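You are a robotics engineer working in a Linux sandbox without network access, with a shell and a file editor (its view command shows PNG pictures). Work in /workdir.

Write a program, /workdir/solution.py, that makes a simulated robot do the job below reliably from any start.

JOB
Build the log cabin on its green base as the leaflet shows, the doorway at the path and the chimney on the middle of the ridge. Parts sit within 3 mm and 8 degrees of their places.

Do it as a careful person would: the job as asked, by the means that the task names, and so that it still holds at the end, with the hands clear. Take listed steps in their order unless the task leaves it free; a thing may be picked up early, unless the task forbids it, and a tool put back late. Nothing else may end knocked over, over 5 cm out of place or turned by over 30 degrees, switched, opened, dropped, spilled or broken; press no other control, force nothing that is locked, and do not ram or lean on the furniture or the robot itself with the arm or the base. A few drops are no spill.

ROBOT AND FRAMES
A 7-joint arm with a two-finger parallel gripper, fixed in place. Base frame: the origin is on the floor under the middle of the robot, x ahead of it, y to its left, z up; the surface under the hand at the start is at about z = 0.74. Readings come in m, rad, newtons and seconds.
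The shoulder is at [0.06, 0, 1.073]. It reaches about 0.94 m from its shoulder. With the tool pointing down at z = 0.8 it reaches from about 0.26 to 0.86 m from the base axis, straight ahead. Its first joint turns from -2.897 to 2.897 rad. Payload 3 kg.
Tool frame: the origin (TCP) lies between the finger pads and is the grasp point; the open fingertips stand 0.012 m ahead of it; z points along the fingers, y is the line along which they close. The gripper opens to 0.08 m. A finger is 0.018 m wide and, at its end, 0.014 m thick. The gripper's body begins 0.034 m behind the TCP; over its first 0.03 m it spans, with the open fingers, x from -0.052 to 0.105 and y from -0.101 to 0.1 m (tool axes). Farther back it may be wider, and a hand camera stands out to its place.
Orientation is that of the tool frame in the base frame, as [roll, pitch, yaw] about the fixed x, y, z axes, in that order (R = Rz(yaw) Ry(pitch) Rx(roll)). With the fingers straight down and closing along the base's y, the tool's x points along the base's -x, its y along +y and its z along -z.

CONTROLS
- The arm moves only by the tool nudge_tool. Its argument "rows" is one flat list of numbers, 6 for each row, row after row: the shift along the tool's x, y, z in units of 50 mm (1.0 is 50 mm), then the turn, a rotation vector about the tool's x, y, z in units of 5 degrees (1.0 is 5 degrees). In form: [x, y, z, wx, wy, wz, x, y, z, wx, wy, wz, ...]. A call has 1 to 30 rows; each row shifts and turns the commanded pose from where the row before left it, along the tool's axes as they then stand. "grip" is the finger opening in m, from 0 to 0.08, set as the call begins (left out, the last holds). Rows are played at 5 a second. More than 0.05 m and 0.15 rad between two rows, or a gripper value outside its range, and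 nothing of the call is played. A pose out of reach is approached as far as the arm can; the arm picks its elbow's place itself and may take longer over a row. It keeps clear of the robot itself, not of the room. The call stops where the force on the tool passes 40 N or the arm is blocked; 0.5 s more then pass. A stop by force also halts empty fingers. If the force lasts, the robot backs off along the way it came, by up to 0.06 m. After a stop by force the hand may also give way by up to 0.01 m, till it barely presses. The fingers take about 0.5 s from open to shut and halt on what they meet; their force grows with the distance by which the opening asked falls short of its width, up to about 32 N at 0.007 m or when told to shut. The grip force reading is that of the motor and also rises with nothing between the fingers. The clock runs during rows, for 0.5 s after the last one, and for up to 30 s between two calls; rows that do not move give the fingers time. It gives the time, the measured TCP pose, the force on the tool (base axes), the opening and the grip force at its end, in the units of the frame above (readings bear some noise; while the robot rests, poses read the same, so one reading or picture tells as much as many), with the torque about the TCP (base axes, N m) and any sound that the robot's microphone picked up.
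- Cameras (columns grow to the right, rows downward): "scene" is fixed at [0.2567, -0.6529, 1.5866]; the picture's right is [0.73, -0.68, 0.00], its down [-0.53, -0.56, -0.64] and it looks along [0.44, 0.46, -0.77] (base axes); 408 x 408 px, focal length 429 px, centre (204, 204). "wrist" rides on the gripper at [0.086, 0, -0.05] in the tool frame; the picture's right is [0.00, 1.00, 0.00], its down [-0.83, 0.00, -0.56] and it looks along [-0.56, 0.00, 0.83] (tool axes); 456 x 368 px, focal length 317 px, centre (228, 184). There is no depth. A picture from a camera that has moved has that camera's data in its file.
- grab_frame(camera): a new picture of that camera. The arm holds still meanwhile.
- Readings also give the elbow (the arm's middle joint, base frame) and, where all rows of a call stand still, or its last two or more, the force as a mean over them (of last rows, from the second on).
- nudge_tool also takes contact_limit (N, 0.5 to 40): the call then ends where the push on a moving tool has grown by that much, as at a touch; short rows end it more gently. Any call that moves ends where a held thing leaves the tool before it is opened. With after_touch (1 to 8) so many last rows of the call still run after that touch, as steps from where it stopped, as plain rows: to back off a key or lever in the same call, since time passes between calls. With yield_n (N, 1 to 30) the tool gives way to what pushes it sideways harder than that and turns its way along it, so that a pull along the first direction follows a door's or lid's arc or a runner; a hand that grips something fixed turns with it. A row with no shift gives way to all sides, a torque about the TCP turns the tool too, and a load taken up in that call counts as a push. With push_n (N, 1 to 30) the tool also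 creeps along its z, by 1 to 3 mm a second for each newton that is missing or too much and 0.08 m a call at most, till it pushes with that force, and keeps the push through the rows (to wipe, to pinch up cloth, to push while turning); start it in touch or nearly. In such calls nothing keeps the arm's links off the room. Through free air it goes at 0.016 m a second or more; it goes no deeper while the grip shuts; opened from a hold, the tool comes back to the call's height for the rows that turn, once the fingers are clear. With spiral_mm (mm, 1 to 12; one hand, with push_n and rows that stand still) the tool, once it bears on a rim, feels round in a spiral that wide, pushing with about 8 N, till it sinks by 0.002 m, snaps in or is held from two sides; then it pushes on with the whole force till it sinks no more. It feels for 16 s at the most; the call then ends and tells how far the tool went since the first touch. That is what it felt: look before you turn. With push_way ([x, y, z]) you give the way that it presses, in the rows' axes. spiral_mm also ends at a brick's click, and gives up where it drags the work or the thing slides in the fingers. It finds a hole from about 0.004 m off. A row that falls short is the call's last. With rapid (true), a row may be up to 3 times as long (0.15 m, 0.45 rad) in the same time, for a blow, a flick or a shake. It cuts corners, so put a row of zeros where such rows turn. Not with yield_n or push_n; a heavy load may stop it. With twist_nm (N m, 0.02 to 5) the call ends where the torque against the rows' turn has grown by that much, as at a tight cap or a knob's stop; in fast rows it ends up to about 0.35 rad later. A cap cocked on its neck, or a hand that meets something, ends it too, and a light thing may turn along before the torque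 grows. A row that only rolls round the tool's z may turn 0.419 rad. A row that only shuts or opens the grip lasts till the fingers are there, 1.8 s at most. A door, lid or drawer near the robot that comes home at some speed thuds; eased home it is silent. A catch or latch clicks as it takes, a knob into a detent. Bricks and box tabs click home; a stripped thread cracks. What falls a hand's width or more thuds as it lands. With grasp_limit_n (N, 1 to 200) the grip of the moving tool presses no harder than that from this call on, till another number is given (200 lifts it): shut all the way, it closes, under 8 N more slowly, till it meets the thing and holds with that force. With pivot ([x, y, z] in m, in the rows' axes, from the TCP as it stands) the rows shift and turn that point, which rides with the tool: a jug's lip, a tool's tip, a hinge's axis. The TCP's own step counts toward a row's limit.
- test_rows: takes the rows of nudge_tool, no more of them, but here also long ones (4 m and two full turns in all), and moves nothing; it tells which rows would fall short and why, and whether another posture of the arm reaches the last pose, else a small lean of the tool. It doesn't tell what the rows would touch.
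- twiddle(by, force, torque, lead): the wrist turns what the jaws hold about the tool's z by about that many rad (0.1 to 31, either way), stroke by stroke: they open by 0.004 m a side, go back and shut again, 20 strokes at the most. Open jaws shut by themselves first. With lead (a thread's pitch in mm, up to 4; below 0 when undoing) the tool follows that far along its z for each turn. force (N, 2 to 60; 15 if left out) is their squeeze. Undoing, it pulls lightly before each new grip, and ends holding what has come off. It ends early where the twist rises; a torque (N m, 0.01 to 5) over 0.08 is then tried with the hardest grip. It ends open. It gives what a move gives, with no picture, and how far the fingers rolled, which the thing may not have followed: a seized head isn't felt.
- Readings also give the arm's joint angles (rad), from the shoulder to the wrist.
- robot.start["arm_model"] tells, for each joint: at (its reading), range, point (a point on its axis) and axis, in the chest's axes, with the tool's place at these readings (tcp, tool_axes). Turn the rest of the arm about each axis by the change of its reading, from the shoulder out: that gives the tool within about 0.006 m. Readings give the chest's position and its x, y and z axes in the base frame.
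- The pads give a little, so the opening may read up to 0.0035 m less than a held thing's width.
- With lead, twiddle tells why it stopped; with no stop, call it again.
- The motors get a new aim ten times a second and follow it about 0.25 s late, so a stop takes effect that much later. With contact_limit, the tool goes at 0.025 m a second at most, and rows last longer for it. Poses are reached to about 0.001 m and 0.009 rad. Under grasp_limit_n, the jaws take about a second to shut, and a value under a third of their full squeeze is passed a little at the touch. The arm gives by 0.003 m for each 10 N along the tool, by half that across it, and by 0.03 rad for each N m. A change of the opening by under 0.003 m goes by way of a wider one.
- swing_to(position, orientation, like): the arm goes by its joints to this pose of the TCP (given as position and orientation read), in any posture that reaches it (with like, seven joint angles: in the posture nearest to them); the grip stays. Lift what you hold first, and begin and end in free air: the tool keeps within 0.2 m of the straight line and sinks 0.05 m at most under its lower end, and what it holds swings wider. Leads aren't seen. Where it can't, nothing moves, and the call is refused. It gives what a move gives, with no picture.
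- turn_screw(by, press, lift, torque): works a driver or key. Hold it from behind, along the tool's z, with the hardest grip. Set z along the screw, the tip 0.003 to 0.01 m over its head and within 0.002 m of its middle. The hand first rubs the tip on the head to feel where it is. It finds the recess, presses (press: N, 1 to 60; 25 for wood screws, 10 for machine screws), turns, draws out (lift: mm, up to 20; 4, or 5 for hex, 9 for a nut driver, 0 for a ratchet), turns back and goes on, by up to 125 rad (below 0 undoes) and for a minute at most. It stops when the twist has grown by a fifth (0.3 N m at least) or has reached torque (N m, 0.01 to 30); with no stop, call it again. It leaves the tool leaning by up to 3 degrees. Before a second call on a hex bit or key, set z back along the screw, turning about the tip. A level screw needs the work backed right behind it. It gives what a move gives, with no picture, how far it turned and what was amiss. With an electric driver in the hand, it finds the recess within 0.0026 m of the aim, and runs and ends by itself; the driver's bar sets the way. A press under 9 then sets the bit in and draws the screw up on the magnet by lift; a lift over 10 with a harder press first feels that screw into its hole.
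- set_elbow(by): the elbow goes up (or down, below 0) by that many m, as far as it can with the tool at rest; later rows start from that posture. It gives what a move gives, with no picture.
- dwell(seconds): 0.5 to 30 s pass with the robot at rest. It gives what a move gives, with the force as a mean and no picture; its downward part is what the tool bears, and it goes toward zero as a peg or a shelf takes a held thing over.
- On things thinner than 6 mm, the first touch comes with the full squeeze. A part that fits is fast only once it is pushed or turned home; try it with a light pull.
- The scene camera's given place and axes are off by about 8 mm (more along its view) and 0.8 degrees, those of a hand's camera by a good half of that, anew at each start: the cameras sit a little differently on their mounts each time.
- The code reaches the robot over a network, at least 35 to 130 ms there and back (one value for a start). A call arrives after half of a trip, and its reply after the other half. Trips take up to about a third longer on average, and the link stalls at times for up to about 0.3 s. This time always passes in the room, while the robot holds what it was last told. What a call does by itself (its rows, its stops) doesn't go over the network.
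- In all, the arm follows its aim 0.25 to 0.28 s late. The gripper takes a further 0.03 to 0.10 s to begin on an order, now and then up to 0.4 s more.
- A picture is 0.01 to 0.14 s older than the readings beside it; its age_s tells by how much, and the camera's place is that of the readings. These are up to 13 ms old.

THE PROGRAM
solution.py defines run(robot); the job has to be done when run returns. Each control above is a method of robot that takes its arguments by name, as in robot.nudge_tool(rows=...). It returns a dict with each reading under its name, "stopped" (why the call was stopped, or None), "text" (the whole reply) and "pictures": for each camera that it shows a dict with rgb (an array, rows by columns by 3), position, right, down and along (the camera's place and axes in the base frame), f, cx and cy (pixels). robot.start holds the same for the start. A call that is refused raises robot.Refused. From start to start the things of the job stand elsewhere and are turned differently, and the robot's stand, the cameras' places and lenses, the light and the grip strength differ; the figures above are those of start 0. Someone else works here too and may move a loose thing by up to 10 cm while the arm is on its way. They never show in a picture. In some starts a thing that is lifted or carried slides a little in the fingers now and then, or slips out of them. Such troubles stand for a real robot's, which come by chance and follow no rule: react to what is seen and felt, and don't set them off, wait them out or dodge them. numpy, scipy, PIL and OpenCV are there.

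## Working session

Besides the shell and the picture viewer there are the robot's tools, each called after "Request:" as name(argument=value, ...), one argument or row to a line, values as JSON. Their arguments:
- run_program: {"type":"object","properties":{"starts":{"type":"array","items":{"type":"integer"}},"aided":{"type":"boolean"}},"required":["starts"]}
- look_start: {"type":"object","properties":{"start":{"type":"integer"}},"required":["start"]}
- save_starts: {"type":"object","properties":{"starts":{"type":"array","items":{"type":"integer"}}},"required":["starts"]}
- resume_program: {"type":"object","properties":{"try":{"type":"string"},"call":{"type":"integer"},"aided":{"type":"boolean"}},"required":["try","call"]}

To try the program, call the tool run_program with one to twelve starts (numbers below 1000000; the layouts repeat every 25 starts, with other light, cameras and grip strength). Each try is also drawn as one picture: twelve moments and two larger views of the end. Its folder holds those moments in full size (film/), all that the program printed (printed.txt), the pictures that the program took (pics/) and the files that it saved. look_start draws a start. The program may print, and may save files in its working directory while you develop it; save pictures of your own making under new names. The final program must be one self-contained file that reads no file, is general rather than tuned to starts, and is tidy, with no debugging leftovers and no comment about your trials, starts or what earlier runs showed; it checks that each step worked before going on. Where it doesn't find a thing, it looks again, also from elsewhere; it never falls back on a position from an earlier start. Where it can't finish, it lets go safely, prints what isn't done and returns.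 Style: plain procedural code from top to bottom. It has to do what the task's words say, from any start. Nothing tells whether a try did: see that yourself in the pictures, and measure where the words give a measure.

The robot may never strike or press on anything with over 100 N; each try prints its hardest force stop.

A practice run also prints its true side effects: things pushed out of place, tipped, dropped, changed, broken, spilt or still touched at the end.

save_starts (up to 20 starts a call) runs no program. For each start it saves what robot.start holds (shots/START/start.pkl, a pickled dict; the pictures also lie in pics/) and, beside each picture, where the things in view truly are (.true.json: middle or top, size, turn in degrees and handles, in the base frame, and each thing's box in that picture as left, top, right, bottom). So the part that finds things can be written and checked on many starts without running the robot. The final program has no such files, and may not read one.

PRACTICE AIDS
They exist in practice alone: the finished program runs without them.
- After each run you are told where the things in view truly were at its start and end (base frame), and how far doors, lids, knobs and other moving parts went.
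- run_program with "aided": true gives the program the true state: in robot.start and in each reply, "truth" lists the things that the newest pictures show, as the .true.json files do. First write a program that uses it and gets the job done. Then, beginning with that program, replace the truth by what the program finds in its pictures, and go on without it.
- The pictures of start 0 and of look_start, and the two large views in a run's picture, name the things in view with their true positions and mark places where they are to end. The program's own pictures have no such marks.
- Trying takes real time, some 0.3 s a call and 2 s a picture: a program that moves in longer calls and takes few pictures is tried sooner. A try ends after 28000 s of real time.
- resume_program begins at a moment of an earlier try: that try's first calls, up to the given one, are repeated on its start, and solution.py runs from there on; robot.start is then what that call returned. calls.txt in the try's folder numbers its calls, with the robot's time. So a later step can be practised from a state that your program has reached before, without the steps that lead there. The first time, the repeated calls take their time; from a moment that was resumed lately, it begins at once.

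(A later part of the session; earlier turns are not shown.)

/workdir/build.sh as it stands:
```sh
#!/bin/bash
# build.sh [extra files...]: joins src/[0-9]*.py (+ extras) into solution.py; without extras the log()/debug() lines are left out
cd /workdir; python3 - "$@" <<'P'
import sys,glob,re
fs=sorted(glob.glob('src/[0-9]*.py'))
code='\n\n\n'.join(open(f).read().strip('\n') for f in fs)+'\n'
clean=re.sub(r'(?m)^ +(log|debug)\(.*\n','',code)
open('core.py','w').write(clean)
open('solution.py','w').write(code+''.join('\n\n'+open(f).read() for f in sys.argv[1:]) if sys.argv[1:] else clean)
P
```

```bash
cd /workdir; cat src/70_move.py src/80_run.py
```

```text
# ---------------------------------------------------------------- moving a part

def other_lies(world, part):
    """The part's pose and the others that it could be mistaken for."""
    pose, shape = part["pose"], part["shape"]
    guesses = [resting(world, shape, pose), resting(world, shape, pose @ (BY_ENDS if part["kind"] == "chimney" else ON_SIDE))]
    return [pose] + [guess for guess in guesses if abs(guess[2, 3] - pose[2, 3]) < 5 * MM]


def holding(world, grasp):
    """Whether the fingers stand as far apart as this grasp needs."""
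    return -4 * MM < world["reading"]["gripper_width"] - grasp["width"] < 1.5 * MM + grasp["slack"]


def look_closely(world, part):
    """Refits the part to a new picture. Tells whether it lies as expected."""
    view, shape = snap(world), part["shape"]
    score, pose = best_fit(world, part["kind"], other_lies(world, part), [view], (12, 8, 5, 3, 2), part)
    settled = resting(world, shape, pose)
    if abs(apply(settled, shape["corners"]) - apply(pose, shape["corners"])).max() < 3 * MM:
        pose = fit(shape, settled, [view], (5, 3, 2), leeway(5, 5, 0.1, 0.1, 0.1, 5, inverse(settled)),
                   hulls(neighbours(world, shape, pose[:3, 3], part)))
    debug(world, "close", view, part["kind"], pose, part["pose"], score)
    distance, angle = gap_between(part["pose"], pose)
    if score > 0.45:
        part["pose"] = pose
    else:
        world["doubt"] = pose[:3, 3]
    return score > 0.45 and distance < 4 * MM and angle < 7 * DEG


def still_there(world, part):
    """Whether a new picture shows the part where it was seen last."""
    view = snap(world)
    score, pose = best_fit(world, part["kind"], [part["pose"]], [view], (4, 2), part)
    debug(world, "close", view, part["kind"], pose, part["pose"], score)
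    return score > (0.7 if part["shape"]["radius"] > 0.05 else 0.5) and gap_between(part["pose"], pose)[0] < 3 * MM


def approach(world, goal, opening):
    """Lowers the open fingers to the goal, gently. Tells whether nothing was in their way."""
    ready = goal @ shift(z=-22 * MM)
    if play(world, straight(world["aim"], ready, 15 * MM) + [ready]) and steer(world, ready, finger_points(opening), 1.2 * MM):
        play(world, [world["aim"] @ shift(z=depth * MM) for depth in (4, 7, 10, 13, 16, 18, 19.5, 21, 22)], contact_limit=5)
    return gap_between(goal, world["tool"])[0] < 3.7 * MM


def reach_for(world, move):
    """Brings the open fingers round the part. Tells whether they are there."""
    part, grasp = move["part"], move["grasp"]
    part["pose"] = move["start"]
    free = travel(world, part["pose"] @ grasp["pose"] @ shift(z=-HOVER), grip=move["opening"])
    for second_time in (False, True):
        if free and not look_closely(world, part):
            return False
        if not free or not approach(world, part["pose"] @ grasp["pose"], move["opening"]):
            break
        if second_time or grasp["slack"] or still_there(world, part):
            return True
        withdraw(world)
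    log("   blocked", step_between(part["pose"] @ grasp["pose"], world["tool"]) / U, world["reading"]["wrist_force"], (world["reading"]["stopped"] or "")[:40])
    world["failed"].append(move["start"] @ grasp["pose"])
    world["doubt"] = part["pose"][:3, 3]
    return False


def withdraw(world):
    slide(world, -world["aim"][:3, 2] * HOVER, 10 * MM)


def pick_up(world, move):
    """Grips the part and lifts it. Tells whether it is in the hand."""
    part, grasp = move["part"], move["grasp"]
    if reach_for(world, move):
        miss = step_between(part["pose"] @ grasp["pose"], world["tool"]) * (1, 0, 1, 0, 1, 0)
        set_grip(world, 0)
        log("   width", world["reading"]["gripper_width"], world["reading"]["wrist_force"], (miss / U)[[0, 2]], (step_between(part["pose"] @ grasp["pose"], world["tool"]) / U)[[0, 2]], quiet=holding(world, grasp))
        if holding(world, grasp):
            forget(world, part)
            part["moves"] += 1
            world.update(held=part, hold=inverse(stepped(grasp["pose"], miss)), failed=[])
            slide(world, (0, 0, 25 * MM), 6 * MM)
            return True
        set_grip(world, move["opening"])
        world["failed"].append(move["start"] @ grasp["pose"])
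        world["doubt"] = part["pose"][:3, 3]
    withdraw(world)
    return False


def measure_hold(world, grasp):
    """Sees how the held part sits between the fingers, where its weight may have made it sink and tip.

    Gives the view and the score of the fit.
    """
    view, shape, hold, tool = snap(world), world["held"]["shape"], world["hold"], world["tool"]
    holds = [hold, inverse(grasp["square"])] if grasp["slack"] else [hold]
    down = -tool[2, :3] * (1, 0, 1)
    tipping = np.clip(np.cross(hold[:3, 3], down)[1] / (12 * MM), -1, 1)
    fits = []
    for pitch, depth, doubt, start in product((0, 6, 13, 22), (0, 3, 8), (0.3, 2), holds):
        stiffness = leeway(doubt, 0.5, 5, 0.1 + grasp["slack"] / MM, 2, 0.3, inverse(hold))
        guess = tool @ shift(*depth * MM * down) @ turn(y=tipping * pitch * DEG) @ start
        pose = fit(shape, guess, [view], (8, 5, 3, 2) if pitch + depth + doubt > 1 else (4, 3, 2), stiffness)
        fits.append((agreement(shape, pose, [view]) - 0.005 * (pitch + depth + 5 * doubt), pose))
    score, pose = max(fits, key=lambda entry: entry[0])
    debug(world, "hold", view, world["held"]["kind"], pose, tool @ hold, score)
    if score > 0.35:
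        world["hold"] = inverse(tool) @ pose
    return view, score


def lower(world, goal, above, below):
    """Lowers the held part on to the goal until it touches. Gives how far above the goal that was."""
    ready = shift(z=above) @ goal @ inverse(world["hold"])
    load = apply(world["hold"], world["held"]["shape"]["corners"])
    if play(world, straight(world["aim"], ready, 5 * MM) + [ready], contact_limit=5) and steer(world, ready, load, 0.6 * MM):
        slide(world, (0, 0, -above - below), 1.2 * MM, contact_limit=4)
    log("   seat", step_between(goal, world["tool"] @ world["hold"]) / U, world["reading"]["wrist_force"], world["reading"]["gripper_width"], (world["reading"]["stopped"] or "free")[-50:])
    return (world["tool"] @ world["hold"] - goal)[2, 3]


def likeliest_offset(misses):
    """Where the notches most likely mesh, given the offsets at which they did not."""
    offsets = grid(np.linspace(-3, 3, 13), np.linspace(-3, 3, 13)) * MM
    chances = np.exp(-0.5 * (offsets ** 2).sum(1) / (1.1 * MM) ** 2)
    for miss in misses:
        chances *= 1 - 0.7 * ramp(abs(offsets - miss).max(1), 1.6 * MM, 0.4 * MM)
    return offsets[np.argmax(chances)]


def seat(world, grasp, goal):
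    """Sets the held part into its place on the cabin. Tells whether it has sunk in there."""
    part, misses = world["held"], []
    if part["kind"] == "roof panel":
        # Set down a little way up the slope, it clears the gables' lips and then slides down to them.
        goal = goal @ shift(y=3 * MM * np.sign(goal[2, 1]))
    while len(misses) < 14 and holding(world, grasp):
        view, score = measure_hold(world, grasp)
        if score < 0.3 and not misses or base_misfit(world, view, [(part["shape"]["hull"], world["tool"] @ world["hold"])]) > 0.12:
            return False
        height = lower(world, goal @ shift(*likeliest_offset(misses)), 7 * MM, 4 * MM)
        if height < -3 * MM or height > 12 * MM or not holding(world, grasp):
            return False
        if height < 2.3 * MM:
            centre(world, shift(z=height + 0.3 * MM) @ goal)
            return True
        misses.append(step_between(shift(z=height) @ goal, world["tool"] @ world["hold"])[:2])
        slide(world, (0, 0, 4 * MM), 4 * MM)
    return False


def centre(world, goal):
    """Eases the seated part, and the logs under it within their play, towards the goal."""
    for _ in range(3):
        error = (goal - world["tool"] @ world["hold"])[:3, 3]
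        if np.linalg.norm(error[:2]) < 0.8 * MM or not slide(world, 0.7 * error, MM, contact_limit=4):
            break
    log("   centred", step_between(goal, world["tool"] @ world["hold"]) / U, quiet=True)


def release(world, pile):
    """Lets go of the held part, which joins the loose or the built ones, and withdraws."""
    part = world["held"]
    part["pose"] = world["tool"] @ world["hold"]
    set_grip(world, min(world["reading"]["gripper_width"] + 9 * MM, WIDE_OPEN))
    world[pile].append(part)
    world["held"] = None
    withdraw(world)


def set_aside(world, grasp, goals):
    """Puts the held part down on a free spot."""
    part = world["held"]
    measure_hold(world, grasp)
    actual = dict(grasp, pose=inverse(world["hold"]) @ shift(z=-3 * MM))
    goal = best_access(world, part, goals + spare_poses(world, part, UPRIGHT), actual, (0,))[1]
    if goal is None:
        goal = part["pose"]
    travel(world, shift(z=25 * MM) @ goal @ inverse(world["hold"]))
    if holding(world, grasp):
        measure_hold(world, grasp)
        lower(world, goal, 8 * MM, 15 * MM)
        release(world, "loose")


def deliver(world, move):
    """Carries the held part to its goal; if it will not go in there, to a free spot. Tells whether it is at its goal."""
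    grasp = move["grasp"]
    if move["final"]:
        if travel(world, shift(z=25 * MM) @ move["goal"] @ inverse(world["hold"])) and seat(world, grasp, move["goal"]):
            release(world, "built")
            return True
        slide(world, (0, 0, 25 * MM), 8 * MM)
    if holding(world, grasp):
        log("   aside", world["reading"]["gripper_width"])
        set_aside(world, grasp, [] if move["final"] else [move["goal"]])
    if not move["final"] and not world["held"]:
        return True
    log("   DROPPED", world["reading"]["clock"], world["tool"][:3, 3] / MM, world["reading"]["gripper_width"], quiet=not world["held"])
    world.update(held=None, doubt=world["tool"][:3, 3])
    return False
# ---------------------------------------------------------------- the job

def view_base(world, ahead, distance, yaw, tilt):
    away = world["leaflet"]["pose"][:3, 0]
    return look(world, world["base"]["pose"][:3, 3] + ahead * away, distance, heading(away) + yaw * DEG, tilt * DEG)


def sight_base(world):
    """Finds the base roughly from high above. Gives the view that shows it, or None."""
    last = world["base"]["pose"]
    for yaw, distance in ((0, 0.38), (0, 0.5), (60, 0.5), (-60, 0.5)):
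        view = view_base(world, 0, distance, yaw, 18)
        poses = spot_base(view, last[2, 3])
        if poses:
            move_base(world, min(poses, key=lambda pose: gap_between(pose, last)[1]) if world["built"] else poses[0])
            fit_base(world, [view], (10, 6, 3))
            return view
    return None


def place_room(world):
    """Finds the base in a wide picture, and puts the leaflet and the workbench where they stand to it."""
    picture = world["robot"].start["pictures"]["scene"]
    view = make_view(picture, colour_cast([picture["rgb"]]))
    for bearing in (0, 35, -35, None):
        poses = spot_base(view, world["table"] + LAWN * MM)
        if poses or bearing is None:
            break
        view = look(world, apply(turn(z=bearing * DEG), (0.55, 0, world["table"])), 0.45, bearing * DEG, 10 * DEG)
    if poses:
        middle = poses[0] @ shift(-15 * MM, 0, -LAWN * MM)
        world["base"]["pose"] = poses[0]
        world["leaflet"]["pose"] = middle @ turn(z=np.pi * (middle[:2, 0] @ middle[:2, 3] < 0)) @ shift(0.17)
        world["workbench"]["pose"] = world["leaflet"]["pose"] @ shift(y=-0.54)


def find_base(world):
    """Finds the base, and on it the camera's true seat on the hand. Gives the views of it, or None."""
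    place_room(world)
    for _ in range(4):
        views = [sight_base(world)]
        if not views[0]:
            continue
        fit_leaflet(world, views, 90, 0)
        for stance in ((0, 0.25, 80, 28), (-0.06, 0.15, 170, 22), (0.06, 0.15, 20, 46),
                       (0, 0.25, -80, 28), (-0.06, 0.15, 0, 10)):
            views.append(view_base(world, *stance))
            fit_mount(world, views, (16, 10, 6, 3, 2))
        log("cal", np.array([[base_misfit(world, view), agreement(SHAPES["base"], world["base"]["pose"], [view])] for view in views]).T.ravel())
        if all(base_misfit(world, view) < 0.03 for view in views):
            world["table"] = world["leaflet"]["pose"][2, 3] = world["base"]["pose"][2, 3] - LAWN * MM
            return views
        world["mount"] = np.eye(4)
        world["base"]["pose"][2, 3] = world["table"] + LAWN * MM
    return None


def follow_base(world):
    """Finds the base anew, in case it has been moved."""
    view = sight_base(world)
    if view:
        fit_base(world, [view, view_base(world, 0, 0.27, -80, 28), view_base(world, 0, 0.27, 80, 28)], (10, 6, 3, 2))
    debug(world, "FOLLOW", view, "base", world["base"]["pose"])


def in_place(world, number, views):
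    """Refits the built part with this number to the views. Tells whether it is where the leaflet has it."""
    part = world["built"][number]
    goal = world["base"]["pose"] @ STEPS[number][1]
    goal = min((goal @ alike for alike in part["shape"]["alike"]), key=lambda pose: gap_between(pose, part["pose"])[1])
    part["score"], pose = best_fit(world, part["kind"], [goal, part["pose"], shift(z=4.5 * MM) @ goal], views, (8, 5, 3, 2), part)
    debug(world, "check", views[-1], part["kind"], pose, goal, part["score"], views[0], quiet=number < len(world["built"]) - 1)
    if part["score"] < 0.45:
        return False
    part["pose"] = pose
    distance, angle = gap_between(goal, pose)
    lifted = (apply(pose, part["shape"]["corners"]) - apply(goal, part["shape"]["corners"]))[:, 2].max()
    return distance < 2.4 * MM and angle < 6 * DEG and lifted < 3 * MM


def check_cabin(world):
    """Looks whether the base and the newest parts are in place. Parts that are not count as loose again."""
    views = [snap(world)] if world["doubt"] is None else []
    for yaw in (80, -80, 0):
        views.append(view_base(world, 0, 0.27 + 0.004 * len(world["built"]), yaw, 28))
        if yaw == 80 and base_misfit(world, views[-1]) > 0.03:
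            follow_base(world)
            views, world["doubt"] = [snap(world)], world["base"]["pose"][:3, 3]
        wrong = [number for number in range(len(world["built"]))[-3:] if not in_place(world, number, views)]
        if not wrong:
            return
    world["loose"] += [part for part in world["built"][wrong[0]:] if part["score"] >= 0.45]
    world["built"] = world["built"][:wrong[0]]
    if not all_found(world):
        world["doubt"] = world["base"]["pose"][:3, 3]
    log("   WRONG", wrong)


def build(world):
    """Moves parts until the cabin stands or no move is left."""
    for _ in range(4 * len(STEPS)):
        if len(world["built"]) == len(STEPS):
            return
        if world["doubt"] is not None:
            search(world, world["doubt"])
            world["doubt"] = None
        move = plan_move(world)
        if move is None:
            world.update(loose=[], failed=[])
            find_parts(world, survey(world, 0, 0.34))
            search(world, world["base"]["pose"][:3, 3])
            move = plan_move(world)
        if move is None:
            return
        log(len(world["built"]), move["part"]["kind"], "t", world["reading"]["clock"], "from", move["start"][:3, 3] / MM, move["start"][2, :3], "grasp", move["grasp"]["pose"][:3, 3] / MM, move["grasp"]["pose"][:3, 2], round(move["opening"] / MM), move["final"])
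        if pick_up(world, move) and (not deliver(world, move) or move["final"]):
            check_cabin(world)


def take_stock(world):
    """Finds the base, its surroundings and the parts. Tells whether the base is there."""
    base_views = find_base(world)
    if base_views is None:
        return False
    views = survey(world, 0, 0.36)
    fit_leaflet(world, base_views + views, 24, 100)
    find_workbench(world, views)
    find_boards(world, views)
    find_parts(world, views)
    debug(world, "survey", views + base_views)
    return True


def run(robot):
    world = new_world(robot)
    if not take_stock(world):
        print("Not done: the base was not found, so nothing is built.")
        return
    if not all_found(world):
        find_parts(world, survey(world, 70 * DEG, 0.3))
    log("found", len(world["loose"]), "mount", step_between(np.eye(4), world["mount"]) / U, world["base"]["pose"][:3, 3] / MM)
    build(world)
    view_base(world, 0, 0.35, 80, 28)
    debug(world, "finish", None)
    if len(world["built"]) == len(STEPS):
        print("The cabin is built.")
    else:
        print("Not done: still to be placed:", ", ".join(kind for kind, _ in STEPS[len(world["built"]):]))
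```

```bash
cd /workdir; cat src/30_see.py src/40_base.py
```

```text
# ---------------------------------------------------------------- pictures

def chroma(rgb):
    """Red over green, green over blue and brightness, all as logarithms."""
    logs = cv2.GaussianBlur(np.log(rgb.astype(np.float32) + 4), (0, 0), 0.8)
    return logs[..., 0] - logs[..., 1], logs[..., 1] - logs[..., 2], logs.mean(2)


def colour_cast(pictures):
    """The tint of the grey things in these pictures."""
    red, yellow, light = np.hstack([np.reshape(chroma(rgb), (3, -1))[:, ::7] for rgb in pictures])
    tints = np.c_[red, yellow][(light > 3.8) & (light < 5.3)]
    cast = np.array([0.0, 0.06])
    for radius in (0.2, 0.12, 0.06):
        near = tints[np.linalg.norm(tints - cast, axis=1) < radius]
        if len(near):
            cast = np.median(near, axis=0)
    return cast


def colour_maps(rgb, cast):
    """For each colour of the kit, how well each pixel matches it (0 to 1)."""
    red, yellow, light = chroma(rgb)
    vivid = np.interp(light, (2.3, 2.9, 3.5, 4.0, 4.6, 5.05, 5.4), (0.6, 0.85, 1.1, 1.05, 0.9, 0.66, 0.42))
    faded = np.interp(light, (5.0, 5.55), (1, 0.3))
    red, yellow = (red - cast[0] * faded) / vivid, (yellow - cast[1] * faded) / vivid
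    hue = np.arctan2(yellow, red) / DEG
    strength = np.hypot(red, yellow)
    lawn = ramp(strength, 0.25, 0.42) * ramp(hue, 92, 101) * ramp(hue, 128, 120)
    grey = ramp(strength, 0.24, 0.14)
    maps = {"wood": ramp(red, 0.33, 0.5) * np.maximum(ramp(hue, 20, 30) * ramp(red, 0.95, 0.8), ramp(light, 3.3, 2.9)),
            "red": ramp(red, 0.45, 0.8) * ramp(hue, 32, 24),
            "green": ramp(-red, 0.25, 0.5) * ramp(abs(hue), 118, 128),
            "board": ramp(red, 0.1, 0.16) * ramp(red, 0.4, 0.32) * ramp(yellow, 0.42, 0.34),
            "bare": ramp(red, -0.06, -0.02) * ramp(light, 2.9, 3.1),
            "lawn": lawn, "path": 1 - lawn, "grey": grey, "paper": grey}
    return {name: image.astype(np.float16) for name, image in maps.items()}


def make_view(picture, cast):
    camera = shift(*picture["position"])
    axes = np.c_[picture["right"], picture["down"], picture["along"]]
    camera[:3, :3] = Rotation.from_matrix(axes).as_matrix()
    rgb = np.asarray(picture["rgb"])
    smooth = cv2.GaussianBlur(rgb.astype(np.float32), (0, 0), 0.6)
    light = np.log(smooth.mean(2) + 15)
    return {"rgb": rgb, "smooth": smooth, "light": light, "maps": colour_maps(rgb, cast),
            "slopes": np.dstack([cv2.Sobel(light, -1, 1, 0), cv2.Sobel(light, -1, 0, 1)]) / 8,
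            "nominal": camera, "camera": camera, "f": picture["f"],
            "centre": np.array([picture["cx"], picture["cy"]]) - 0.5, "fingers": []}


def snap(world):
    """A picture of the hand camera, with the camera's true place."""
    view = make_view(world["robot"].grab_frame(camera="wrist")["pictures"]["wrist"], world["cast"])
    view["camera"] = view["nominal"] @ world["mount"]
    view["tool"] = world["tool"]
    view["fingers"] = [(finger_solids(world["reading"]["gripper_width"]), world["tool"])]
    return view


def project(view, points):
    local = apply(inverse(view["camera"]), points)
    return local[:, :2] / np.maximum(local[:, 2:], MM) * view["f"] + view["centre"]


def unproject(view, pixels, height):
    """The points at this height that the pixels show."""
    rays = np.c_[(pixels - view["centre"]) / view["f"], np.ones(len(pixels))] @ view["camera"][:3, :3].T
    eye = view["camera"][:3, 3]
    return eye + rays * (height - eye[2]) / np.minimum(rays[:, 2:], -0.01)


def pick_pixels(image, pixels):
    """Image values at a table (rows by columns by 2) of pixels."""
    return cv2.remap(np.float32(image), np.float32(pixels), None, cv2.INTER_LINEAR, borderMode=cv2.BORDER_REPLICATE)


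def in_sight(view, points, hiders=()):
    """Which points are in the picture and not behind the fingers or the hiders (solids, pose)."""
    pixels = project(view, points)
    seen = (pixels > 3).all(1) & (pixels < np.array(view["rgb"].shape[1::-1]) - 4).all(1)
    for solids, pose in view["fingers"] + list(hiders):
        back = inverse(pose)
        seen[seen] = first_hit(solids, apply(back, view["camera"][:3, 3]), apply(back, points[seen])) > 0.997
    return seen


def unexplained(view, hiders):
    """A mask of the pixels that show none of the hiders."""
    mask = np.ones(view["rgb"].shape[:2], np.uint8)
    for solids, pose in hiders:
        for solid in solids:
            pixels = np.clip(project(view, apply(pose, solid["corners"])), -30000, 30000)
            cv2.fillConvexPoly(mask, cv2.convexHull(np.round(pixels).astype(np.int32)), 0)
    return cv2.erode(mask, np.ones((5, 5)))


def viewpoint(world, target, distance, yaw, tilt):
    """The free tool pose nearest to one from which the camera looks at the target as asked."""
    lens = world["lens"]
    slant = np.arccos(lens[2, 2])
    choices = grid(np.arange(-180, 180, 15) * DEG, np.arange(4, 62, 6) * DEG, (1, 1.25, 1.6, 2.2))
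    costs = abs(choices[:, 0]) / (30 * DEG) + abs(choices[:, 1] - tilt) / (15 * DEG) + 4 * choices[:, 2]
    for swing, lean, farther in choices[np.argsort(costs)]:
        pose = turn(z=yaw + swing) @ turn(y=slant - lean) @ DOWN
        pose = shift(*target - apply(pose @ lens, (0, 0, distance * farther))) @ pose
        if reachable(world, pose) and clearance(world, apply(pose, hand_points(world, WIDE_OPEN))) > 25 * MM:
            return pose
    return None


def look(world, target, distance, yaw, tilt):
    """A picture of the target, looking along yaw and tilted from straight down."""
    pose = viewpoint(world, target, distance, yaw, tilt)
    if pose is not None:
        travel(world, pose, grip=WIDE_OPEN)
    return snap(world)


# ---------------------------------------------------------------- fitting outlines

def outline(shape, pose, view, hiders=()):
    """The shape's edge samples that the view shows: indices, pixels, normals, and which are on its rim."""
    points, tangents, normals_a, normals_b = shape["samples"].transpose(1, 0, 2)
    eye = apply(inverse(pose), view["camera"][:3, 3])
    facing_a, facing_b = (((eye - points) * normals).sum(1) > 0 for normals in (normals_a, normals_b))
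    crease = facing_a & facing_b & ((normals_a * normals_b).sum(1) < 0.6)
    outward = normals_a + normals_b
    index = np.nonzero((facing_a != facing_b) | crease)[0]
    index = index[first_hit(shape["solids"], eye, points[index] + 0.1 * MM * outward[index]) > 0.995]
    index = index[in_sight(view, apply(pose, points[index]), hiders)]
    pixels = project(view, apply(pose, points[index]))
    along = project(view, apply(pose, points[index] + 0.1 * MM * tangents[index])) - pixels
    away = project(view, apply(pose, points[index] + 0.1 * MM * outward[index])) - pixels
    normals = along[:, ::-1] * (1, -1) / (np.linalg.norm(along, axis=1)[:, None] + 1e-12)
    normals *= np.where((normals * away).sum(1) < 0, -1, 1)[:, None]
    sideways = normals @ (inverse(pose) @ view["camera"])[:3, :2].T
    beyond = points[index] + sideways * np.linalg.norm(points[index] - eye, axis=1)[:, None] * 1.2 / view["f"]
    rim = np.zeros(len(index), bool)
    for colour in set(shape["colours"][index]):
        own = shape["colours"][index] == colour
        rim[own] = np.isinf(first_hit([s for s in shape["solids"] if s["colour"] == colour], eye, beyond[own]))
    return index, pixels, normals, rim


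def find_edges(shape, pose, view, reach, hiders=()):
    """For each sample of the outline, the likeliest edge within reach (in pixels; close up, in half millimetres)."""
    index, pixels, normals, rim = outline(shape, pose, view, hiders)
    if reach > 4:
        index, pixels, normals, rim = index[rim], pixels[rim], normals[rim], rim[rim]
    if len(index) == 0:
        return None
    distances = np.linalg.norm(apply(pose, shape["samples"][index, 0]) - view["camera"][:3, 3], axis=1)
    strides = normals * np.maximum(0.5 * MM * view["f"] / distances, 1)[:, None]
    offsets = np.arange(-reach - 2.5, reach + 2.6, 0.5)
    lines = pixels[:, None] + strides[:, None] * offsets[:, None]
    beside = strides[:, None, ::-1] * (1, -1)
    shade = sum(pick_pixels(view["smooth"], lines + k * beside) for k in (-1, 0, 1)) / 3
    match = np.zeros(lines.shape[:2])
    for colour in set(shape["colours"][index]):
        own = shape["colours"][index] == colour
        match[own] = pick_pixels(view["maps"][colour], lines[own])
    jump = np.linalg.norm(shade[:, 5:-3] - shade[:, 3:-5], axis=2)
    before, here, after = jump[:, :-2], jump[:, 1:-1], jump[:, 2:]
    contrast = here / (shade[:, 5:-5].mean(2) + 25)
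    inside = np.maximum(match[:, 2:-8], match[:, :-10])
    beyond = np.minimum(match[:, 8:-2], match[:, 10:]) * np.where(shape["colours"][index] == "grey", 0.6, 1)[:, None]
    leaving = np.clip(inside - beyond, 0, 1) * rim[:, None]
    trust = ramp(contrast, 0.015, 0.08) * (0.05 + 0.25 * inside + leaving) * ((here >= before) & (here > after))
    offsets = offsets[5:-5]
    best = np.arange(len(index)), np.argmax(trust * np.sqrt(here) * np.exp(-(offsets / reach) ** 2), 1)
    bend = np.minimum(before - 2 * here + after, -1e-6)[best]
    found = offsets[best[1]] + np.clip(0.25 * (before - after)[best] / bend, -0.25, 0.25)
    return {"points": shape["samples"][index, 0], "pixels": pixels + strides * found[:, None],
            "normals": normals, "trust": np.minimum(trust[best], 1), "offsets": found, "rim": rim,
            "inside": inside[:, len(offsets) // 2], "contrast": contrast[best], "index": index}


def edge_errors(edges, pose, view):
    """Pixel errors of the edges, and their slopes for steps of the thing and of the camera."""
    relative = inverse(view["camera"]) @ pose
    local = apply(relative, edges["points"])
    flat = local[:, :2] / local[:, 2:]
    errors = ((flat * view["f"] + view["centre"] - edges["pixels"]) * edges["normals"]).sum(1)
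    pull = np.c_[edges["normals"], -(flat * edges["normals"]).sum(1)] * view["f"] / local[:, 2:]
    own = pull @ relative[:3, :3]
    return errors, np.c_[own, np.cross(edges["points"], own)], -np.c_[pull, np.cross(local, pull)]


def leeway(x, y, z, about_x, about_y, about_z, axes=np.eye(4)):
    """Stiffness that holds a fit near its guess, given the play (mm, degrees) along these axes."""
    both = np.kron(np.eye(2), axes[:3, :3])
    return both @ np.diag(np.r_[np.array([x, y, z]) * MM, np.array([about_x, about_y, about_z]) * DEG] ** -2.0) @ both.T


def fit(shape, guess, views, reaches, stiffness, hiders=()):
    """The pose near the guess that lays the shape's outline on the edges in the views."""
    pose = guess
    for reach in reaches:
        found = [(find_edges(shape, pose, view, reach, hiders), view) for view in views]
        for _ in range(3):
            matrix, vector = stiffness.copy(), stiffness @ step_between(guess, pose)
            for edges, view in found:
                if edges:
                    errors, slopes, _ = edge_errors(edges, pose, view)
                    weights = edges["trust"] / (1 + (errors / (0.3 * reach)) ** 2) / reach ** 2
                    matrix += slopes.T @ (slopes * weights[:, None])
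                    vector += slopes.T @ (errors * weights)
            pose = stepped(pose, -np.linalg.solve(matrix, vector))
    return pose


def scan(shape, pose, views, steps, hiders=()):
    """The score and the pose of that shift which lays the shape's outline along the most edges."""
    marks = [np.zeros((len(steps), 20))]
    for view in views:
        index, _, normals, _ = outline(shape, pose, view, hiders)
        if len(index):
            points = apply(pose, shape["samples"][index, 0]) + steps[:, None]
            slope = pick_pixels(view["slopes"], project(view, points.reshape(-1, 3)).reshape(len(steps), -1, 2))
            across, along = (abs((slope * way).sum(2)) for way in (normals, normals[:, ::-1] * (1, -1)))
            marks.append(np.sqrt(ramp(across - 1.5 * along, 0.005, 0.12)))
    scores = np.hstack(marks).mean(1) - 2 * np.linalg.norm(steps, axis=1) ** 2
    return scores.max(), shift(*steps[np.argmax(scores)]) @ pose


def fit_closely(shape, guess, views, reaches, stiffness, hiders=()):
    """A fit that also sorts out the closely spaced edges across the part. Gives its score and pose."""
    pose = fit(shape, guess, views, reaches, stiffness, hiders)
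    shifted = scan(shape, pose, views, np.outer(np.linspace(-6, 6, 41) * MM, pose[:3, 0]), hiders)[1]
    poses = [pose, fit(shape, shifted, views, (4, 3, 2), stiffness, hiders)]
    scores = [agreement(shape, pose, views, hiders) for pose in poses]
    return max(scores), poses[np.argmax(scores - np.array([0, 0.02]))]


def fit_mount(world, views, reaches):
    """Fits the base's pose and the camera's seat on the hand to the views, both at once."""
    base = world["base"]
    for reach in reaches:
        found = [(find_edges(SHAPES["base"], base["pose"], view, reach), view) for view in views]
        for _ in range(4):
            level = shift(*base["pose"][:3, 3]) @ turn(z=heading(base["pose"][:3, 0]))
            matrix = np.zeros((12, 12))
            matrix[:6, :6], matrix[6:, 6:] = leeway(50, 50, 50, 0.01, 0.01, 20), leeway(2, 2, 2, 0.3, 0.3, 0.3)
            vector = matrix @ np.r_[step_between(level, base["pose"]), step_between(np.eye(4), world["mount"])]
            for edges, view in found:
                if edges:
                    errors, *slopes = edge_errors(edges, base["pose"], view)
                    slopes = np.hstack(slopes)
                    weights = edges["trust"] / (1 + (errors / (0.25 * reach)) ** 2)
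                    matrix += slopes.T @ (slopes * weights[:, None])
                    vector += slopes.T @ (errors * weights)
            step = -np.linalg.solve(matrix, vector)
            base["pose"], world["mount"] = stepped(base["pose"], step[:6]), stepped(world["mount"], step[6:])
            for view in views:
                view["camera"] = view["nominal"] @ world["mount"]


def agreement(shape, pose, views, hiders=()):
    """How well (0 to 1) the shape fits: its rim has to bound its colour, its outline to lie on edges along each axis."""
    bounding, sharp = np.full((2, 2, 6), [[0], [1e-6]])
    for view in views:
        edges = find_edges(shape, pose, view, 2, hiders)
        if edges:
            sides = edges["normals"] @ (inverse(pose) @ view["camera"])[:3, :2].T
            shares = np.maximum(np.c_[sides, -sides], 0) ** 4
            close = np.exp(-(edges["offsets"] / 1.3) ** 2)
            bounding += [ramp(edges["trust"], 0.1, 0.6) * close * edges["rim"], edges["rim"]] @ shares
            sharp += [ramp(edges["contrast"], 0.03, 0.1) * np.sqrt(close), np.ones(len(close))] @ shares
    counts = np.sqrt(bounding[1])
    by_colour = (bounding[0] / bounding[1]) @ counts / max(counts.sum(), 8)
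    marks, weights = sharp[:, :3] + sharp[:, 3:]
    by_edges = np.min((marks + 0.7) / (weights + 1))
    return min(by_colour, np.sqrt(by_colour * by_edges))
# ---------------------------------------------------------------- the base and the leaflet

def spot_base(view, height):
    """The two rough poses of the base that fit its lawn in the view, the one with the path in place first."""
    lawn = cv2.morphologyEx((view["maps"]["lawn"] > 0.5).astype(np.uint8), cv2.MORPH_OPEN, np.ones((3, 3)))
    contours = cv2.findContours(lawn, cv2.RETR_EXTERNAL, cv2.CHAIN_APPROX_NONE)[0]
    for contour in sorted(contours, key=cv2.contourArea, reverse=True)[:3]:
        points = unproject(view, contour[:, 0].astype(float), height)
        (x, y), sides, angle = cv2.minAreaRect((points[:, :2] / MM).astype(np.float32))
        if 235 < max(sides) < 330 and 140 < min(sides) < 225:
            yaw = angle * DEG + (np.pi / 2 if sides[1] > sides[0] else 0)
            poses = [shift(x * MM, y * MM, height) @ turn(z=yaw + flip) @ shift(15 * MM) for flip in (0, np.pi)]
            path = grid(np.arange(-135, -90, 5), (-8, 0, 8), (0,)) * MM
            return sorted(poses, key=lambda pose: pick_pixels(lawn, project(view, apply(pose, path))[None]).mean())
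    return []


def move_base(world, pose):
    """Notes a new pose of the base, with all that stands on it."""
    change = pose @ inverse(world["base"]["pose"])
    for thing in [world["base"]] + world["built"]:
        thing["pose"] = change @ thing["pose"]


def fit_base(world, views, reaches):
    move_base(world, fit(SHAPES["base"], world["base"]["pose"], views, reaches,
                         leeway(30, 30, 0.001, 0.0001, 0.0001, 10), hulls(world["built"] + world["loose"])))


def base_misfit(world, view, hiders=()):
    """The share of the well-lit lawn in the view that is not where the base's noted pose puts it."""
    lawn = SHAPES["base"]["hull"][:1], world["base"]["pose"]
    rest = SHAPES["base"]["solids"][1:], world["base"]["pose"]
    free = unexplained(view, view["fingers"] + list(hiders) + hulls([world["leaflet"]] + world["loose"]))
    covered = (unexplained(view, [lawn]) == 1) | (unexplained(view, [rest] + hulls(world["built"])) == 0)
    lit = view["light"] > np.percentile(view["light"], 80) - 0.7
    on, off = (cv2.erode(mask.astype(np.uint8) & free, np.ones((13, 13))) & lit for mask in (~covered, covered))
    lacking, stray = (cv2.morphologyEx(mask & (view["maps"][colour] > 0.5), cv2.MORPH_OPEN, np.ones((5, 5)))
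                      for mask, colour in ((on, "bare"), (off, "lawn")))
    return (lacking.sum() + stray.sum()) / (on.sum() + stray.sum() + 1000)


def new_world(robot):
    start = robot.start
    tool = tool_pose(start)
    picture = start["pictures"]["wrist"]
    cast = colour_cast([picture["rgb"]])
    return {"robot": robot, "reading": start, "tool": tool, "aim": tool, "table": 0.74,
            "shoulder": np.add(start["chest position"], start["arm_model"]["point"][1]),
            "cast": cast, "lens": inverse(tool) @ make_view(picture, cast)["camera"], "mount": np.eye(4),
            "base": make_thing("base", shift(0.7, 0, 0.74 + LAWN * MM)),
            "leaflet": make_thing("leaflet", shift(0.85, 0, 0.74)),
            "workbench": make_thing("workbench", shift(0.85, -0.54, 0.74)),
            "boards": [], "loose": [], "built": [], "held": None, "hold": None, "failed": [], "doubt": None}


def fit_leaflet(world, views, ahead, sideways):
    """Finds the leaflet's pose as the one whose rim has bright paper inside it."""
    shape, pose = SHAPES["leaflet"], world["leaflet"]["pose"]
    for span in (1, 0.15):
        steps = span * grid(np.arange(-ahead, ahead + 1, 3) * MM, np.arange(-sideways, sideways + 1, 4) * MM,
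                            np.arange(-12, 13) * DEG)
        cos, sin = np.cos(steps[:, 2:]), np.sin(steps[:, 2:])
        scores = np.zeros(len(steps))
        for view in views:
            index, _, normals, rim = outline(shape, pose, view, [(SHAPES["base"]["hull"], world["base"]["pose"])])
            if rim.any():
                (x, y, z), normals = shape["samples"][index[rim][::4], 0].T, normals[rim][::4]
                points = np.stack([steps[:, :1] + cos * x - sin * y, steps[:, 1:2] + sin * x + cos * y, 0 * cos + z], -1)
                pixels = project(view, apply(pose, points.reshape(-1, 3))).reshape(len(steps), -1, 2)
                light = np.log(view["smooth"].min(2) + 10)
                inner = np.minimum(*[pick_pixels(light, pixels - k * normals) for k in (2, 4)])
                outer = np.maximum(*[pick_pixels(light, pixels + k * normals) for k in (2, 6)])
                scores += ramp(inner - outer, 0.02, 0.2).sum(1)
        x, y, yaw = steps[np.argmax(scores)]
        pose = pose @ shift(x, y) @ turn(z=yaw)
    world["leaflet"]["pose"] = pose
```

```bash
cd /workdir; cat src/50_find.py src/55_survey.py; cat x_dbg.py; cat lg.sh; ./build.sh x_dbg.py
```

```text
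# ---------------------------------------------------------------- finding the loose parts

CELL = 2 * MM
PLAN_X = np.arange(-280, 96) * CELL
PLAN_Y = np.arange(-330, 270) * CELL


def ground(world, points, things=()):
    """Height of the table, or of the highest board, lawn or other given thing, under each point."""
    heights = np.zeros(len(points))
    level = points * (1, 1, 0) + (0, 0, world["table"])
    far = 1000
    for solids, pose in [(SHAPES["base"]["hull"][:1], world["base"]["pose"])] + hulls(world["boards"] + list(things)):
        back = inverse(pose)
        hits = first_hit(solids, apply(back, (0, 0, world["table"] + far)), apply(back, level))
        heights = np.maximum(heights, far * (1 - hits))
    return world["table"] + heights


def make_plan(world, views, height, hiders=()):
    """A plan of the table at a height over the ground: its points, and where and how well each view shows them."""
    xs, ys = (axis[::2] + CELL / 2 for axis in (PLAN_X, PLAN_Y))
    points = apply(world["leaflet"]["pose"], grid(xs, ys, (0,)))
    points[:, 2] = ground(world, points) + height
    hiders = hulls([world["leaflet"], world["base"]] + world["built"] + list(hiders))
    layers = []
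    for view in views:
        rays = view["camera"][:3, 3] - points
        weight = in_sight(view, points - rays * height / rays[:, 2:], hiders) * (rays[:, 2] / np.linalg.norm(rays, axis=1)) ** 6
        layers.append(np.c_[project(view, points), weight].reshape(len(xs), -1, 3))
    return {"points": cv2.resize(points.reshape(len(xs), -1, 3), None, fx=2, fy=2), "layers": layers}


def plan_map(plan, images):
    """The images, one for each of the plan's views, merged into one seen from above."""
    total, weights = 0, 1e-4
    for image, layer in zip(images, plan["layers"]):
        layer = cv2.resize(layer, None, fx=2, fy=2)
        total, weights = total + pick_pixels(image, layer[..., :2]) * layer[..., 2], weights + layer[..., 2]
    return (total / weights).astype(np.float32)


def missing(world, kind):
    """How many parts of this kind are neither built in nor found."""
    return sum(step == kind for step, _ in STEPS) - sum(thing["kind"] == kind for thing in world["loose"] + world["built"])


def find_workbench(world, views):
    """Finds the line where the grey table ends on the right."""
    grey = plan_map(make_plan(world, views, 0), [view["maps"]["grey"] for view in views])
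    lines = grid(np.arange(-0.63, -0.5, MM), np.arange(-0.15, 0.15, 0.003))
    rows = np.nonzero((PLAN_X > -0.52) & (PLAN_X < -0.05))[0][::4]
    cells = np.dstack(np.broadcast_arrays((lines[:, :1] + lines[:, 1:] * PLAN_X[rows] - PLAN_Y[0]) / CELL, rows))
    y, yaw = lines[np.argmax((pick_pixels(grey, cells + (1.5, 0)) - pick_pixels(grey, cells - (1.5, 0))).sum(1))]
    world["workbench"]["pose"] = world["leaflet"]["pose"] @ shift(y=y) @ turn(z=yaw)


def find_boards(world, views):
    plan = make_plan(world, views, BOARD * MM, [world["workbench"]])
    brown = plan_map(plan, [view["maps"]["board"] for view in views]) > 0.6
    brown = cv2.morphologyEx(brown.astype(np.uint8), cv2.MORPH_OPEN, np.ones((5, 5)))
    count, labels = cv2.connectedComponents(cv2.dilate(brown, np.ones((21, 21))))
    for label in range(1, count):
        points = plan["points"][(labels == label) & (brown > 0)]
        (x, y), (length, width), angle = cv2.minAreaRect((points[:, :2] / MM).astype(np.float32))
        if min(length, width) > 150:
            slab = [box(-length / 2, length / 2, -width / 2, width / 2, -BOARD, 0, "board")]
            pose = shift(x * MM, y * MM, world["table"] + BOARD * MM) @ turn(z=angle * DEG)
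            world["boards"].append({"kind": "board", "shape": make_shape(slab, slab, ()), "pose": pose})


def resting(world, shape, pose, things=()):
    """The pose in which the shape comes to rest, tilted where it lies across an edge or on the things."""
    points = apply(pose, shape["samples"][:, 0])
    arms = points - pose[:3, 3]
    rise, about_x, about_y = linprog((1, 0, 0), np.c_[-np.ones(len(arms)), -arms[:, 1], arms[:, 0]],
                                     points[:, 2] - ground(world, points, things),
                                     bounds=[(-1, 1), (-0.3, 0.3), (-0.3, 0.3)]).x
    return shift(*pose[:3, 3] + (0, 0, rise)) @ turn(about_x, about_y) @ shift(*-pose[:3, 3]) @ pose


def neighbours(world, shape, place, ignore=None):
    """The base and the parts, as far as they lie near the shape at this place."""
    return [thing for thing in [world["base"]] + world["loose"] + world["built"] if thing is not ignore
            and np.linalg.norm((thing["pose"][:3, 3] - place)[:2]) < shape["radius"] + thing["shape"]["radius"] + 0.05]


def footprint(shape, turning):
    """A pattern that answers to the shape, seen from above, with a free margin round it."""
    half = int(shape["radius"] / CELL) + 6
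    inside = np.zeros((2 * half + 1, 2 * half + 1), np.uint8)
    corners = cv2.convexHull(np.round(8 * (apply(turning, shape["corners"])[:, 1::-1] / CELL + half)).astype(np.int32))
    cv2.fillConvexPoly(inside, corners, 1, shift=3)
    near, far = (cv2.dilate(inside, cv2.getStructuringElement(cv2.MORPH_ELLIPSE, (k, k))) for k in (3, 11))
    return (inside / inside.sum() - 0.6 * (far - near) / (far - near).sum()).astype(np.float32)


def candidates(world, plan, image, shape):
    """Places and yaws where the plan's image looks like the shape, the best first."""
    best, yaws = np.zeros((2, *image.shape), np.float32)
    for yaw in np.arange(0, np.pi, 5 * MM / shape["radius"]):
        answer = cv2.filter2D(image, -1, footprint(shape, turn(z=yaw)), borderType=cv2.BORDER_CONSTANT)
        yaws[answer > best] = yaw + heading(world["leaflet"]["pose"][:3, 0])
        best = np.maximum(best, answer)
    peaks = (best == cv2.dilate(best, np.ones((7, 7)))) & (best > 0.25)
    order = np.argsort(-best[peaks])
    return zip(plan["points"][peaks][order], yaws[peaks][order])


def best_fit(world, kind, guesses, views, reaches, ignore=None):
    """The score and the pose with which a part of this kind fits the views best, starting from each guess."""
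    shape = SHAPES[kind]
    views = [view for view in views if in_sight(view, apply(guesses[0], shape["samples"][::9, 0])).mean() > 0.2]
    hiders = hulls(neighbours(world, shape, guesses[0][:3, 3], ignore))
    fits = [fit_closely(shape, guess, views, reaches, leeway(20, 20, 2.5, 2, 2, 15, inverse(guess)), hiders)
            for k, guess in enumerate(guesses) if not any(np.allclose(guess, other, atol=MM) for other in guesses[:k])]
    return max(fits, key=lambda entry: entry[0])


def find_coloured(world, views, plan, kind):
    """Adds the missing parts of this kind that the views show."""
    shape = SHAPES[kind]
    image = plan_map(plan, [view["maps"][shape["colours"][0]] * unexplained(view, hulls(world["loose"])) for view in views])
    known, misses = len(world["loose"]), 0
    for place, yaw in candidates(world, plan, image, shape):
        if missing(world, kind) == 0 or misses > 5:
            break
        if all(outside(solid, apply(inverse(pose), place[None])) > 7 * MM
               for solids, pose in hulls(world["loose"][known:]) for solid in solids):
            guesses = [resting(world, shape, shift(*place) @ turn(z=yaw) @ lie, things)
                       for things in ([], neighbours(world, shape, place)) for lie in LIES[kind]]
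            score, pose = best_fit(world, kind, guesses, views, (14, 9, 6, 4, 2))
            if score > 0.5:
                world["loose"].append(make_thing(kind, pose))
            else:
                misses += 1
            log("   seen" if score > 0.5 else "   miss", kind, pose[:3, 3] / MM, round(score, 2), quiet=score > 0.65 and not world["built"])


def grey_edges(world, view):
    """Sharp edges of grey surfaces that belong to no known thing."""
    mask = unexplained(view, hulls(world["loose"] + world["built"] + [world["leaflet"]]))
    for thing in world["boards"] + [world["base"]]:
        off = unexplained(view, hulls([thing]))
        mask &= off | cv2.erode(1 - off, np.ones((17, 17)))
    fine = abs(cv2.GaussianBlur(view["light"], (0, 0), 0.8) - cv2.GaussianBlur(view["light"], (0, 0), 2.5))
    return ramp(fine, 0.015, 0.08) * cv2.erode(np.float32(view["maps"]["grey"]) * mask, np.ones((3, 3)))


def chimney_guesses(world, views, place):
    """The poses near the place in which the chimney's outline runs along the most edges."""
    shape = SHAPES["chimney"]
    views = [view for view in views if in_sight(view, place[None])[0]]
    steps = grid(np.arange(-24, 25, 1.5), np.arange(-24, 25, 1.5), (0,)) * MM
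    found = []
    for lie, last in zip(LIES["chimney"], (180, 180, 360, 360)):
        rise = ground(world, place[None])[0] - apply(lie, shape["corners"])[:, 2].min()
        found += [scan(shape, shift(*place[:2], rise) @ turn(z=yaw * DEG) @ lie, views, steps) for yaw in range(0, last, 12)]
    found.sort(key=lambda entry: -entry[0])
    return [guess for _, pose in found[:5] for guess in (pose, resting(world, shape, pose))]


def find_chimney(world, views, plan):
    """Adds the chimney, which is as grey as the table, if the views show it."""
    image = plan_map(plan, [grey_edges(world, view) for view in views])
    image = cv2.GaussianBlur(image, (0, 0), 9)
    xx, xy, yy = (cv2.Sobel(image, -1, 2 - k, k) * 20 for k in range(3))
    spots = -(xx + yy) / 2 - np.hypot((xx - yy) / 2, xy)
    rows, columns = np.nonzero((spots == cv2.dilate(spots, np.ones((15, 15)))) & (spots > 0.005))
    for k in np.argsort(-spots[rows, columns])[:6]:
        guesses = chimney_guesses(world, views, plan["points"][rows[k], columns[k]])
        score, pose = best_fit(world, "chimney", guesses, views, (4, 3, 2))
        log("   chim", round(spots[rows[k], columns[k]], 3), pose[:3, 3] / MM, round(score, 2))
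        if score > 0.72:
            world["loose"].append(make_thing("chimney", pose))
            return
def find_parts(world, views):
    """Forgets the loose parts that are no longer where the views should show them, and adds the missing ones."""
    for part in list(world["loose"]):
        hiders = hulls(neighbours(world, part["shape"], part["pose"][:3, 3], part))
        points = apply(part["pose"], part["shape"]["samples"][::9, 0])
        showing = [view for view in views if in_sight(view, points, hiders).mean() > 0.7]
        if showing:
            score, pose = best_fit(world, part["kind"], [part["pose"]], showing, (4, 2), part)
            if score < 0.4 or gap_between(part["pose"], pose)[0] > 3 * MM:
                log("   gone", part["kind"], part["pose"][:3, 3] / MM, round(score, 2))
                forget(world, part)
    plan = make_plan(world, views, 10 * MM, [world["workbench"]])
    for kind in ("roof panel", "gable", "side log", "end log", "door log"):
        if missing(world, kind):
            find_coloured(world, views, plan, kind)
    if missing(world, "chimney"):
        find_chimney(world, views, plan)


def forget(world, part):
    for pile in ("loose", "built"):
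        world[pile] = [thing for thing in world[pile] if thing is not part]


def all_found(world):
    return not any(missing(world, kind) for kind in LIES)


def survey(world, yaw, distance):
    """Pictures of the whole table."""
    room = world["leaflet"]["pose"]
    places = ((-0.1, 0.14), (-0.1, 0.38), (-0.24, 0.28), (-0.4, 0.38), (-0.4, 0.14), (-0.4, -0.14),
              (-0.4, -0.42), (-0.24, -0.34), (-0.1, -0.42), (-0.1, -0.14))
    return [look(world, apply(room, (x, y, 0)), distance, heading(room[:3, 0]) + yaw, 14 * DEG) for x, y in places]


def search(world, place):
    """Takes stock of the parts round the place, and looks farther afield as long as any is missing."""
    place = np.r_[place[:2], world["table"]]
    views = []
    for yaw, distance in ((0, 0.3), (80, 0.32), (160, 0.36), (-70, 0.4)):
        views.append(look(world, place, distance, heading(place) + yaw * DEG, 16 * DEG))
        debug(world, "search", views[-1])
        if len(views) > 1:
            find_parts(world, views)
            if all_found(world):
                return
    for yaw, distance in ((70, 0.3), (-20, 0.34)):
        if not all_found(world):
            find_parts(world, survey(world, yaw * DEG, distance))
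import pickle,builtins,traceback,re
U=np.repeat([MM,DEG],3)
np.set_printoptions(precision=2,suppress=True,linewidth=200)
DBG=[]
def log(*a,quiet=False):
    s=' '.join(str(np.round(x,1) if isinstance(x,np.ndarray) and abs(x).max()>1 else x) for x in a)
    s=re.sub(r'(?<=\S) +',' ',s).replace('[ ','[').replace(' ]',']')
    with open('log.txt','a') as f: builtins.print(('~' if quiet else '')+s,file=f)
def slim(v): return v and ([slim(x) for x in v] if isinstance(v,list) else {k:v[k] for k in ('rgb','nominal','camera','f','centre','tool','fingers')})
def lite(t): return {k:t[k] for k in t if k!='shape'}
def debug(w,tag,view,kind=None,pose=None,ref=None,score=0,first=None,quiet=False):
    if tag=='finish':
        b=w['base']['pose'];away=heading(w['leaflet']['pose'][:3,0])
        vs=[look(w,apply(b,(0,0,.07)),.24,away+yaw*DEG,52*DEG) for yaw in (110,40,-60)]
        out=[]
        for k,(kind,place) in list(enumerate(STEPS))[:len(w['built'])][-7:]:
            sc,p=best_fit(w,kind,[b@place],vs,(8,5,3,2),w['built'][k]);e=step_between(b@place,p)/U
            out.append('%s %.2f %s %.1f'%(kind[:4],sc,e[:3].round(1),np.linalg.norm(e[3:])))
        log('END',w['reading']['clock'],' | '.join(out))
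        for v in vs: debug(w,'end',v)
        return
    log('  ',len(DBG),tag,*([] if ref is None else [(step_between(ref,pose)/U).round(1),round(score,2)]),*([pose[:3,3]/MM] if tag=='FOLLOW' else []),quiet=quiet or tag=='end')
    if quiet: return
    DBG.append(0)
    with open('dbg.pkl','ab') as f: pickle.dump(dict(tag=tag,view=slim(view),first=slim(first),part=kind and dict(kind=kind,pose=pose),ref=ref,score=score,hold=w['hold'],cast=w['cast'],mount=w['mount'],base=w['base']['pose'],leaflet=w['leaflet']['pose'],workbench=w['workbench']['pose'],built=[lite(t) for t in w['built']],loose=[lite(t) for t in w['loose']],boards=w['boards'] if len(DBG)==1 else None,clock=w['reading']['clock'],shoulder=w['shoulder'],lens=w['lens'],table=w['table']),f)
_run=run
def run(robot):
    try: _run(robot)
    except Exception as e:
        log(traceback.format_exc());builtins.print('CRASH',repr(e)[:200])
#!/bin/bash
# compact log: one line per move
f=/workdir/runs/$1/log.txt; [ "$1" = fake ] && f=/workdir/tmp/fake/log.txt
python3 - "$f" "$2" <<'PY'
import sys,re
L=[l.rstrip() for l in open(sys.argv[1]) if not l.startswith('~')]
out=[];full=sys.argv[2]=='all'
def nums(s): return [float(x) for x in re.findall(r'-?\d+\.?\d*(?:e-?\d+)?',s)]
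for l in L:
    w=l.split()
    if not w: continue
    if re.match(r'\d+ [a-z ]+ t ',l):
        n=nums(l);out.append('%d%s t%d (%d,%d)%s%s:'%(n[0],w[1][0],n[1],n[2],n[3],'' if n[7]**2>.9 else ' up%.1f,%.1f'%(n[5],n[6]),'' if w[-1]=='True' else '*'))
    elif not out or not l.startswith(' '): out.append(l[:400])
    elif len(w)>2 and w[1] in('close','hold','check'):
        n=nums(l);d=max(abs(x) for x in n[1:4]);a=max(abs(x) for x in n[4:7])
        out[-1]+=' %s%d=%d%s'%({'close':'c','hold':'h','check':'k'}[w[1]],n[0],n[7]*100,'(%.0f/%.0f)'%(d,a) if d>2.2 or a>4 else '')
    elif w[0]=='seat': out[-1]+=' S%.1f'%nums(l)[2]
    elif len(w)>1 and w[1]=='search': out[-1]+=' ?'+w[0]
    elif w[0]=='aside': out[-1]+=' aside'
    else: out[-1]+=' '+' '.join(w)[:150].replace('0.','.') if 0 else ' '+' '.join(w)[:200]
for o in out:
    if full or not re.fullmatch(r'\d+\w t\d+ \(\S+\): c\d+=\d+ c\d+=\d+ h\d+=\d+ S\S+ k\d+=\d+',o): print(o)
PY
```

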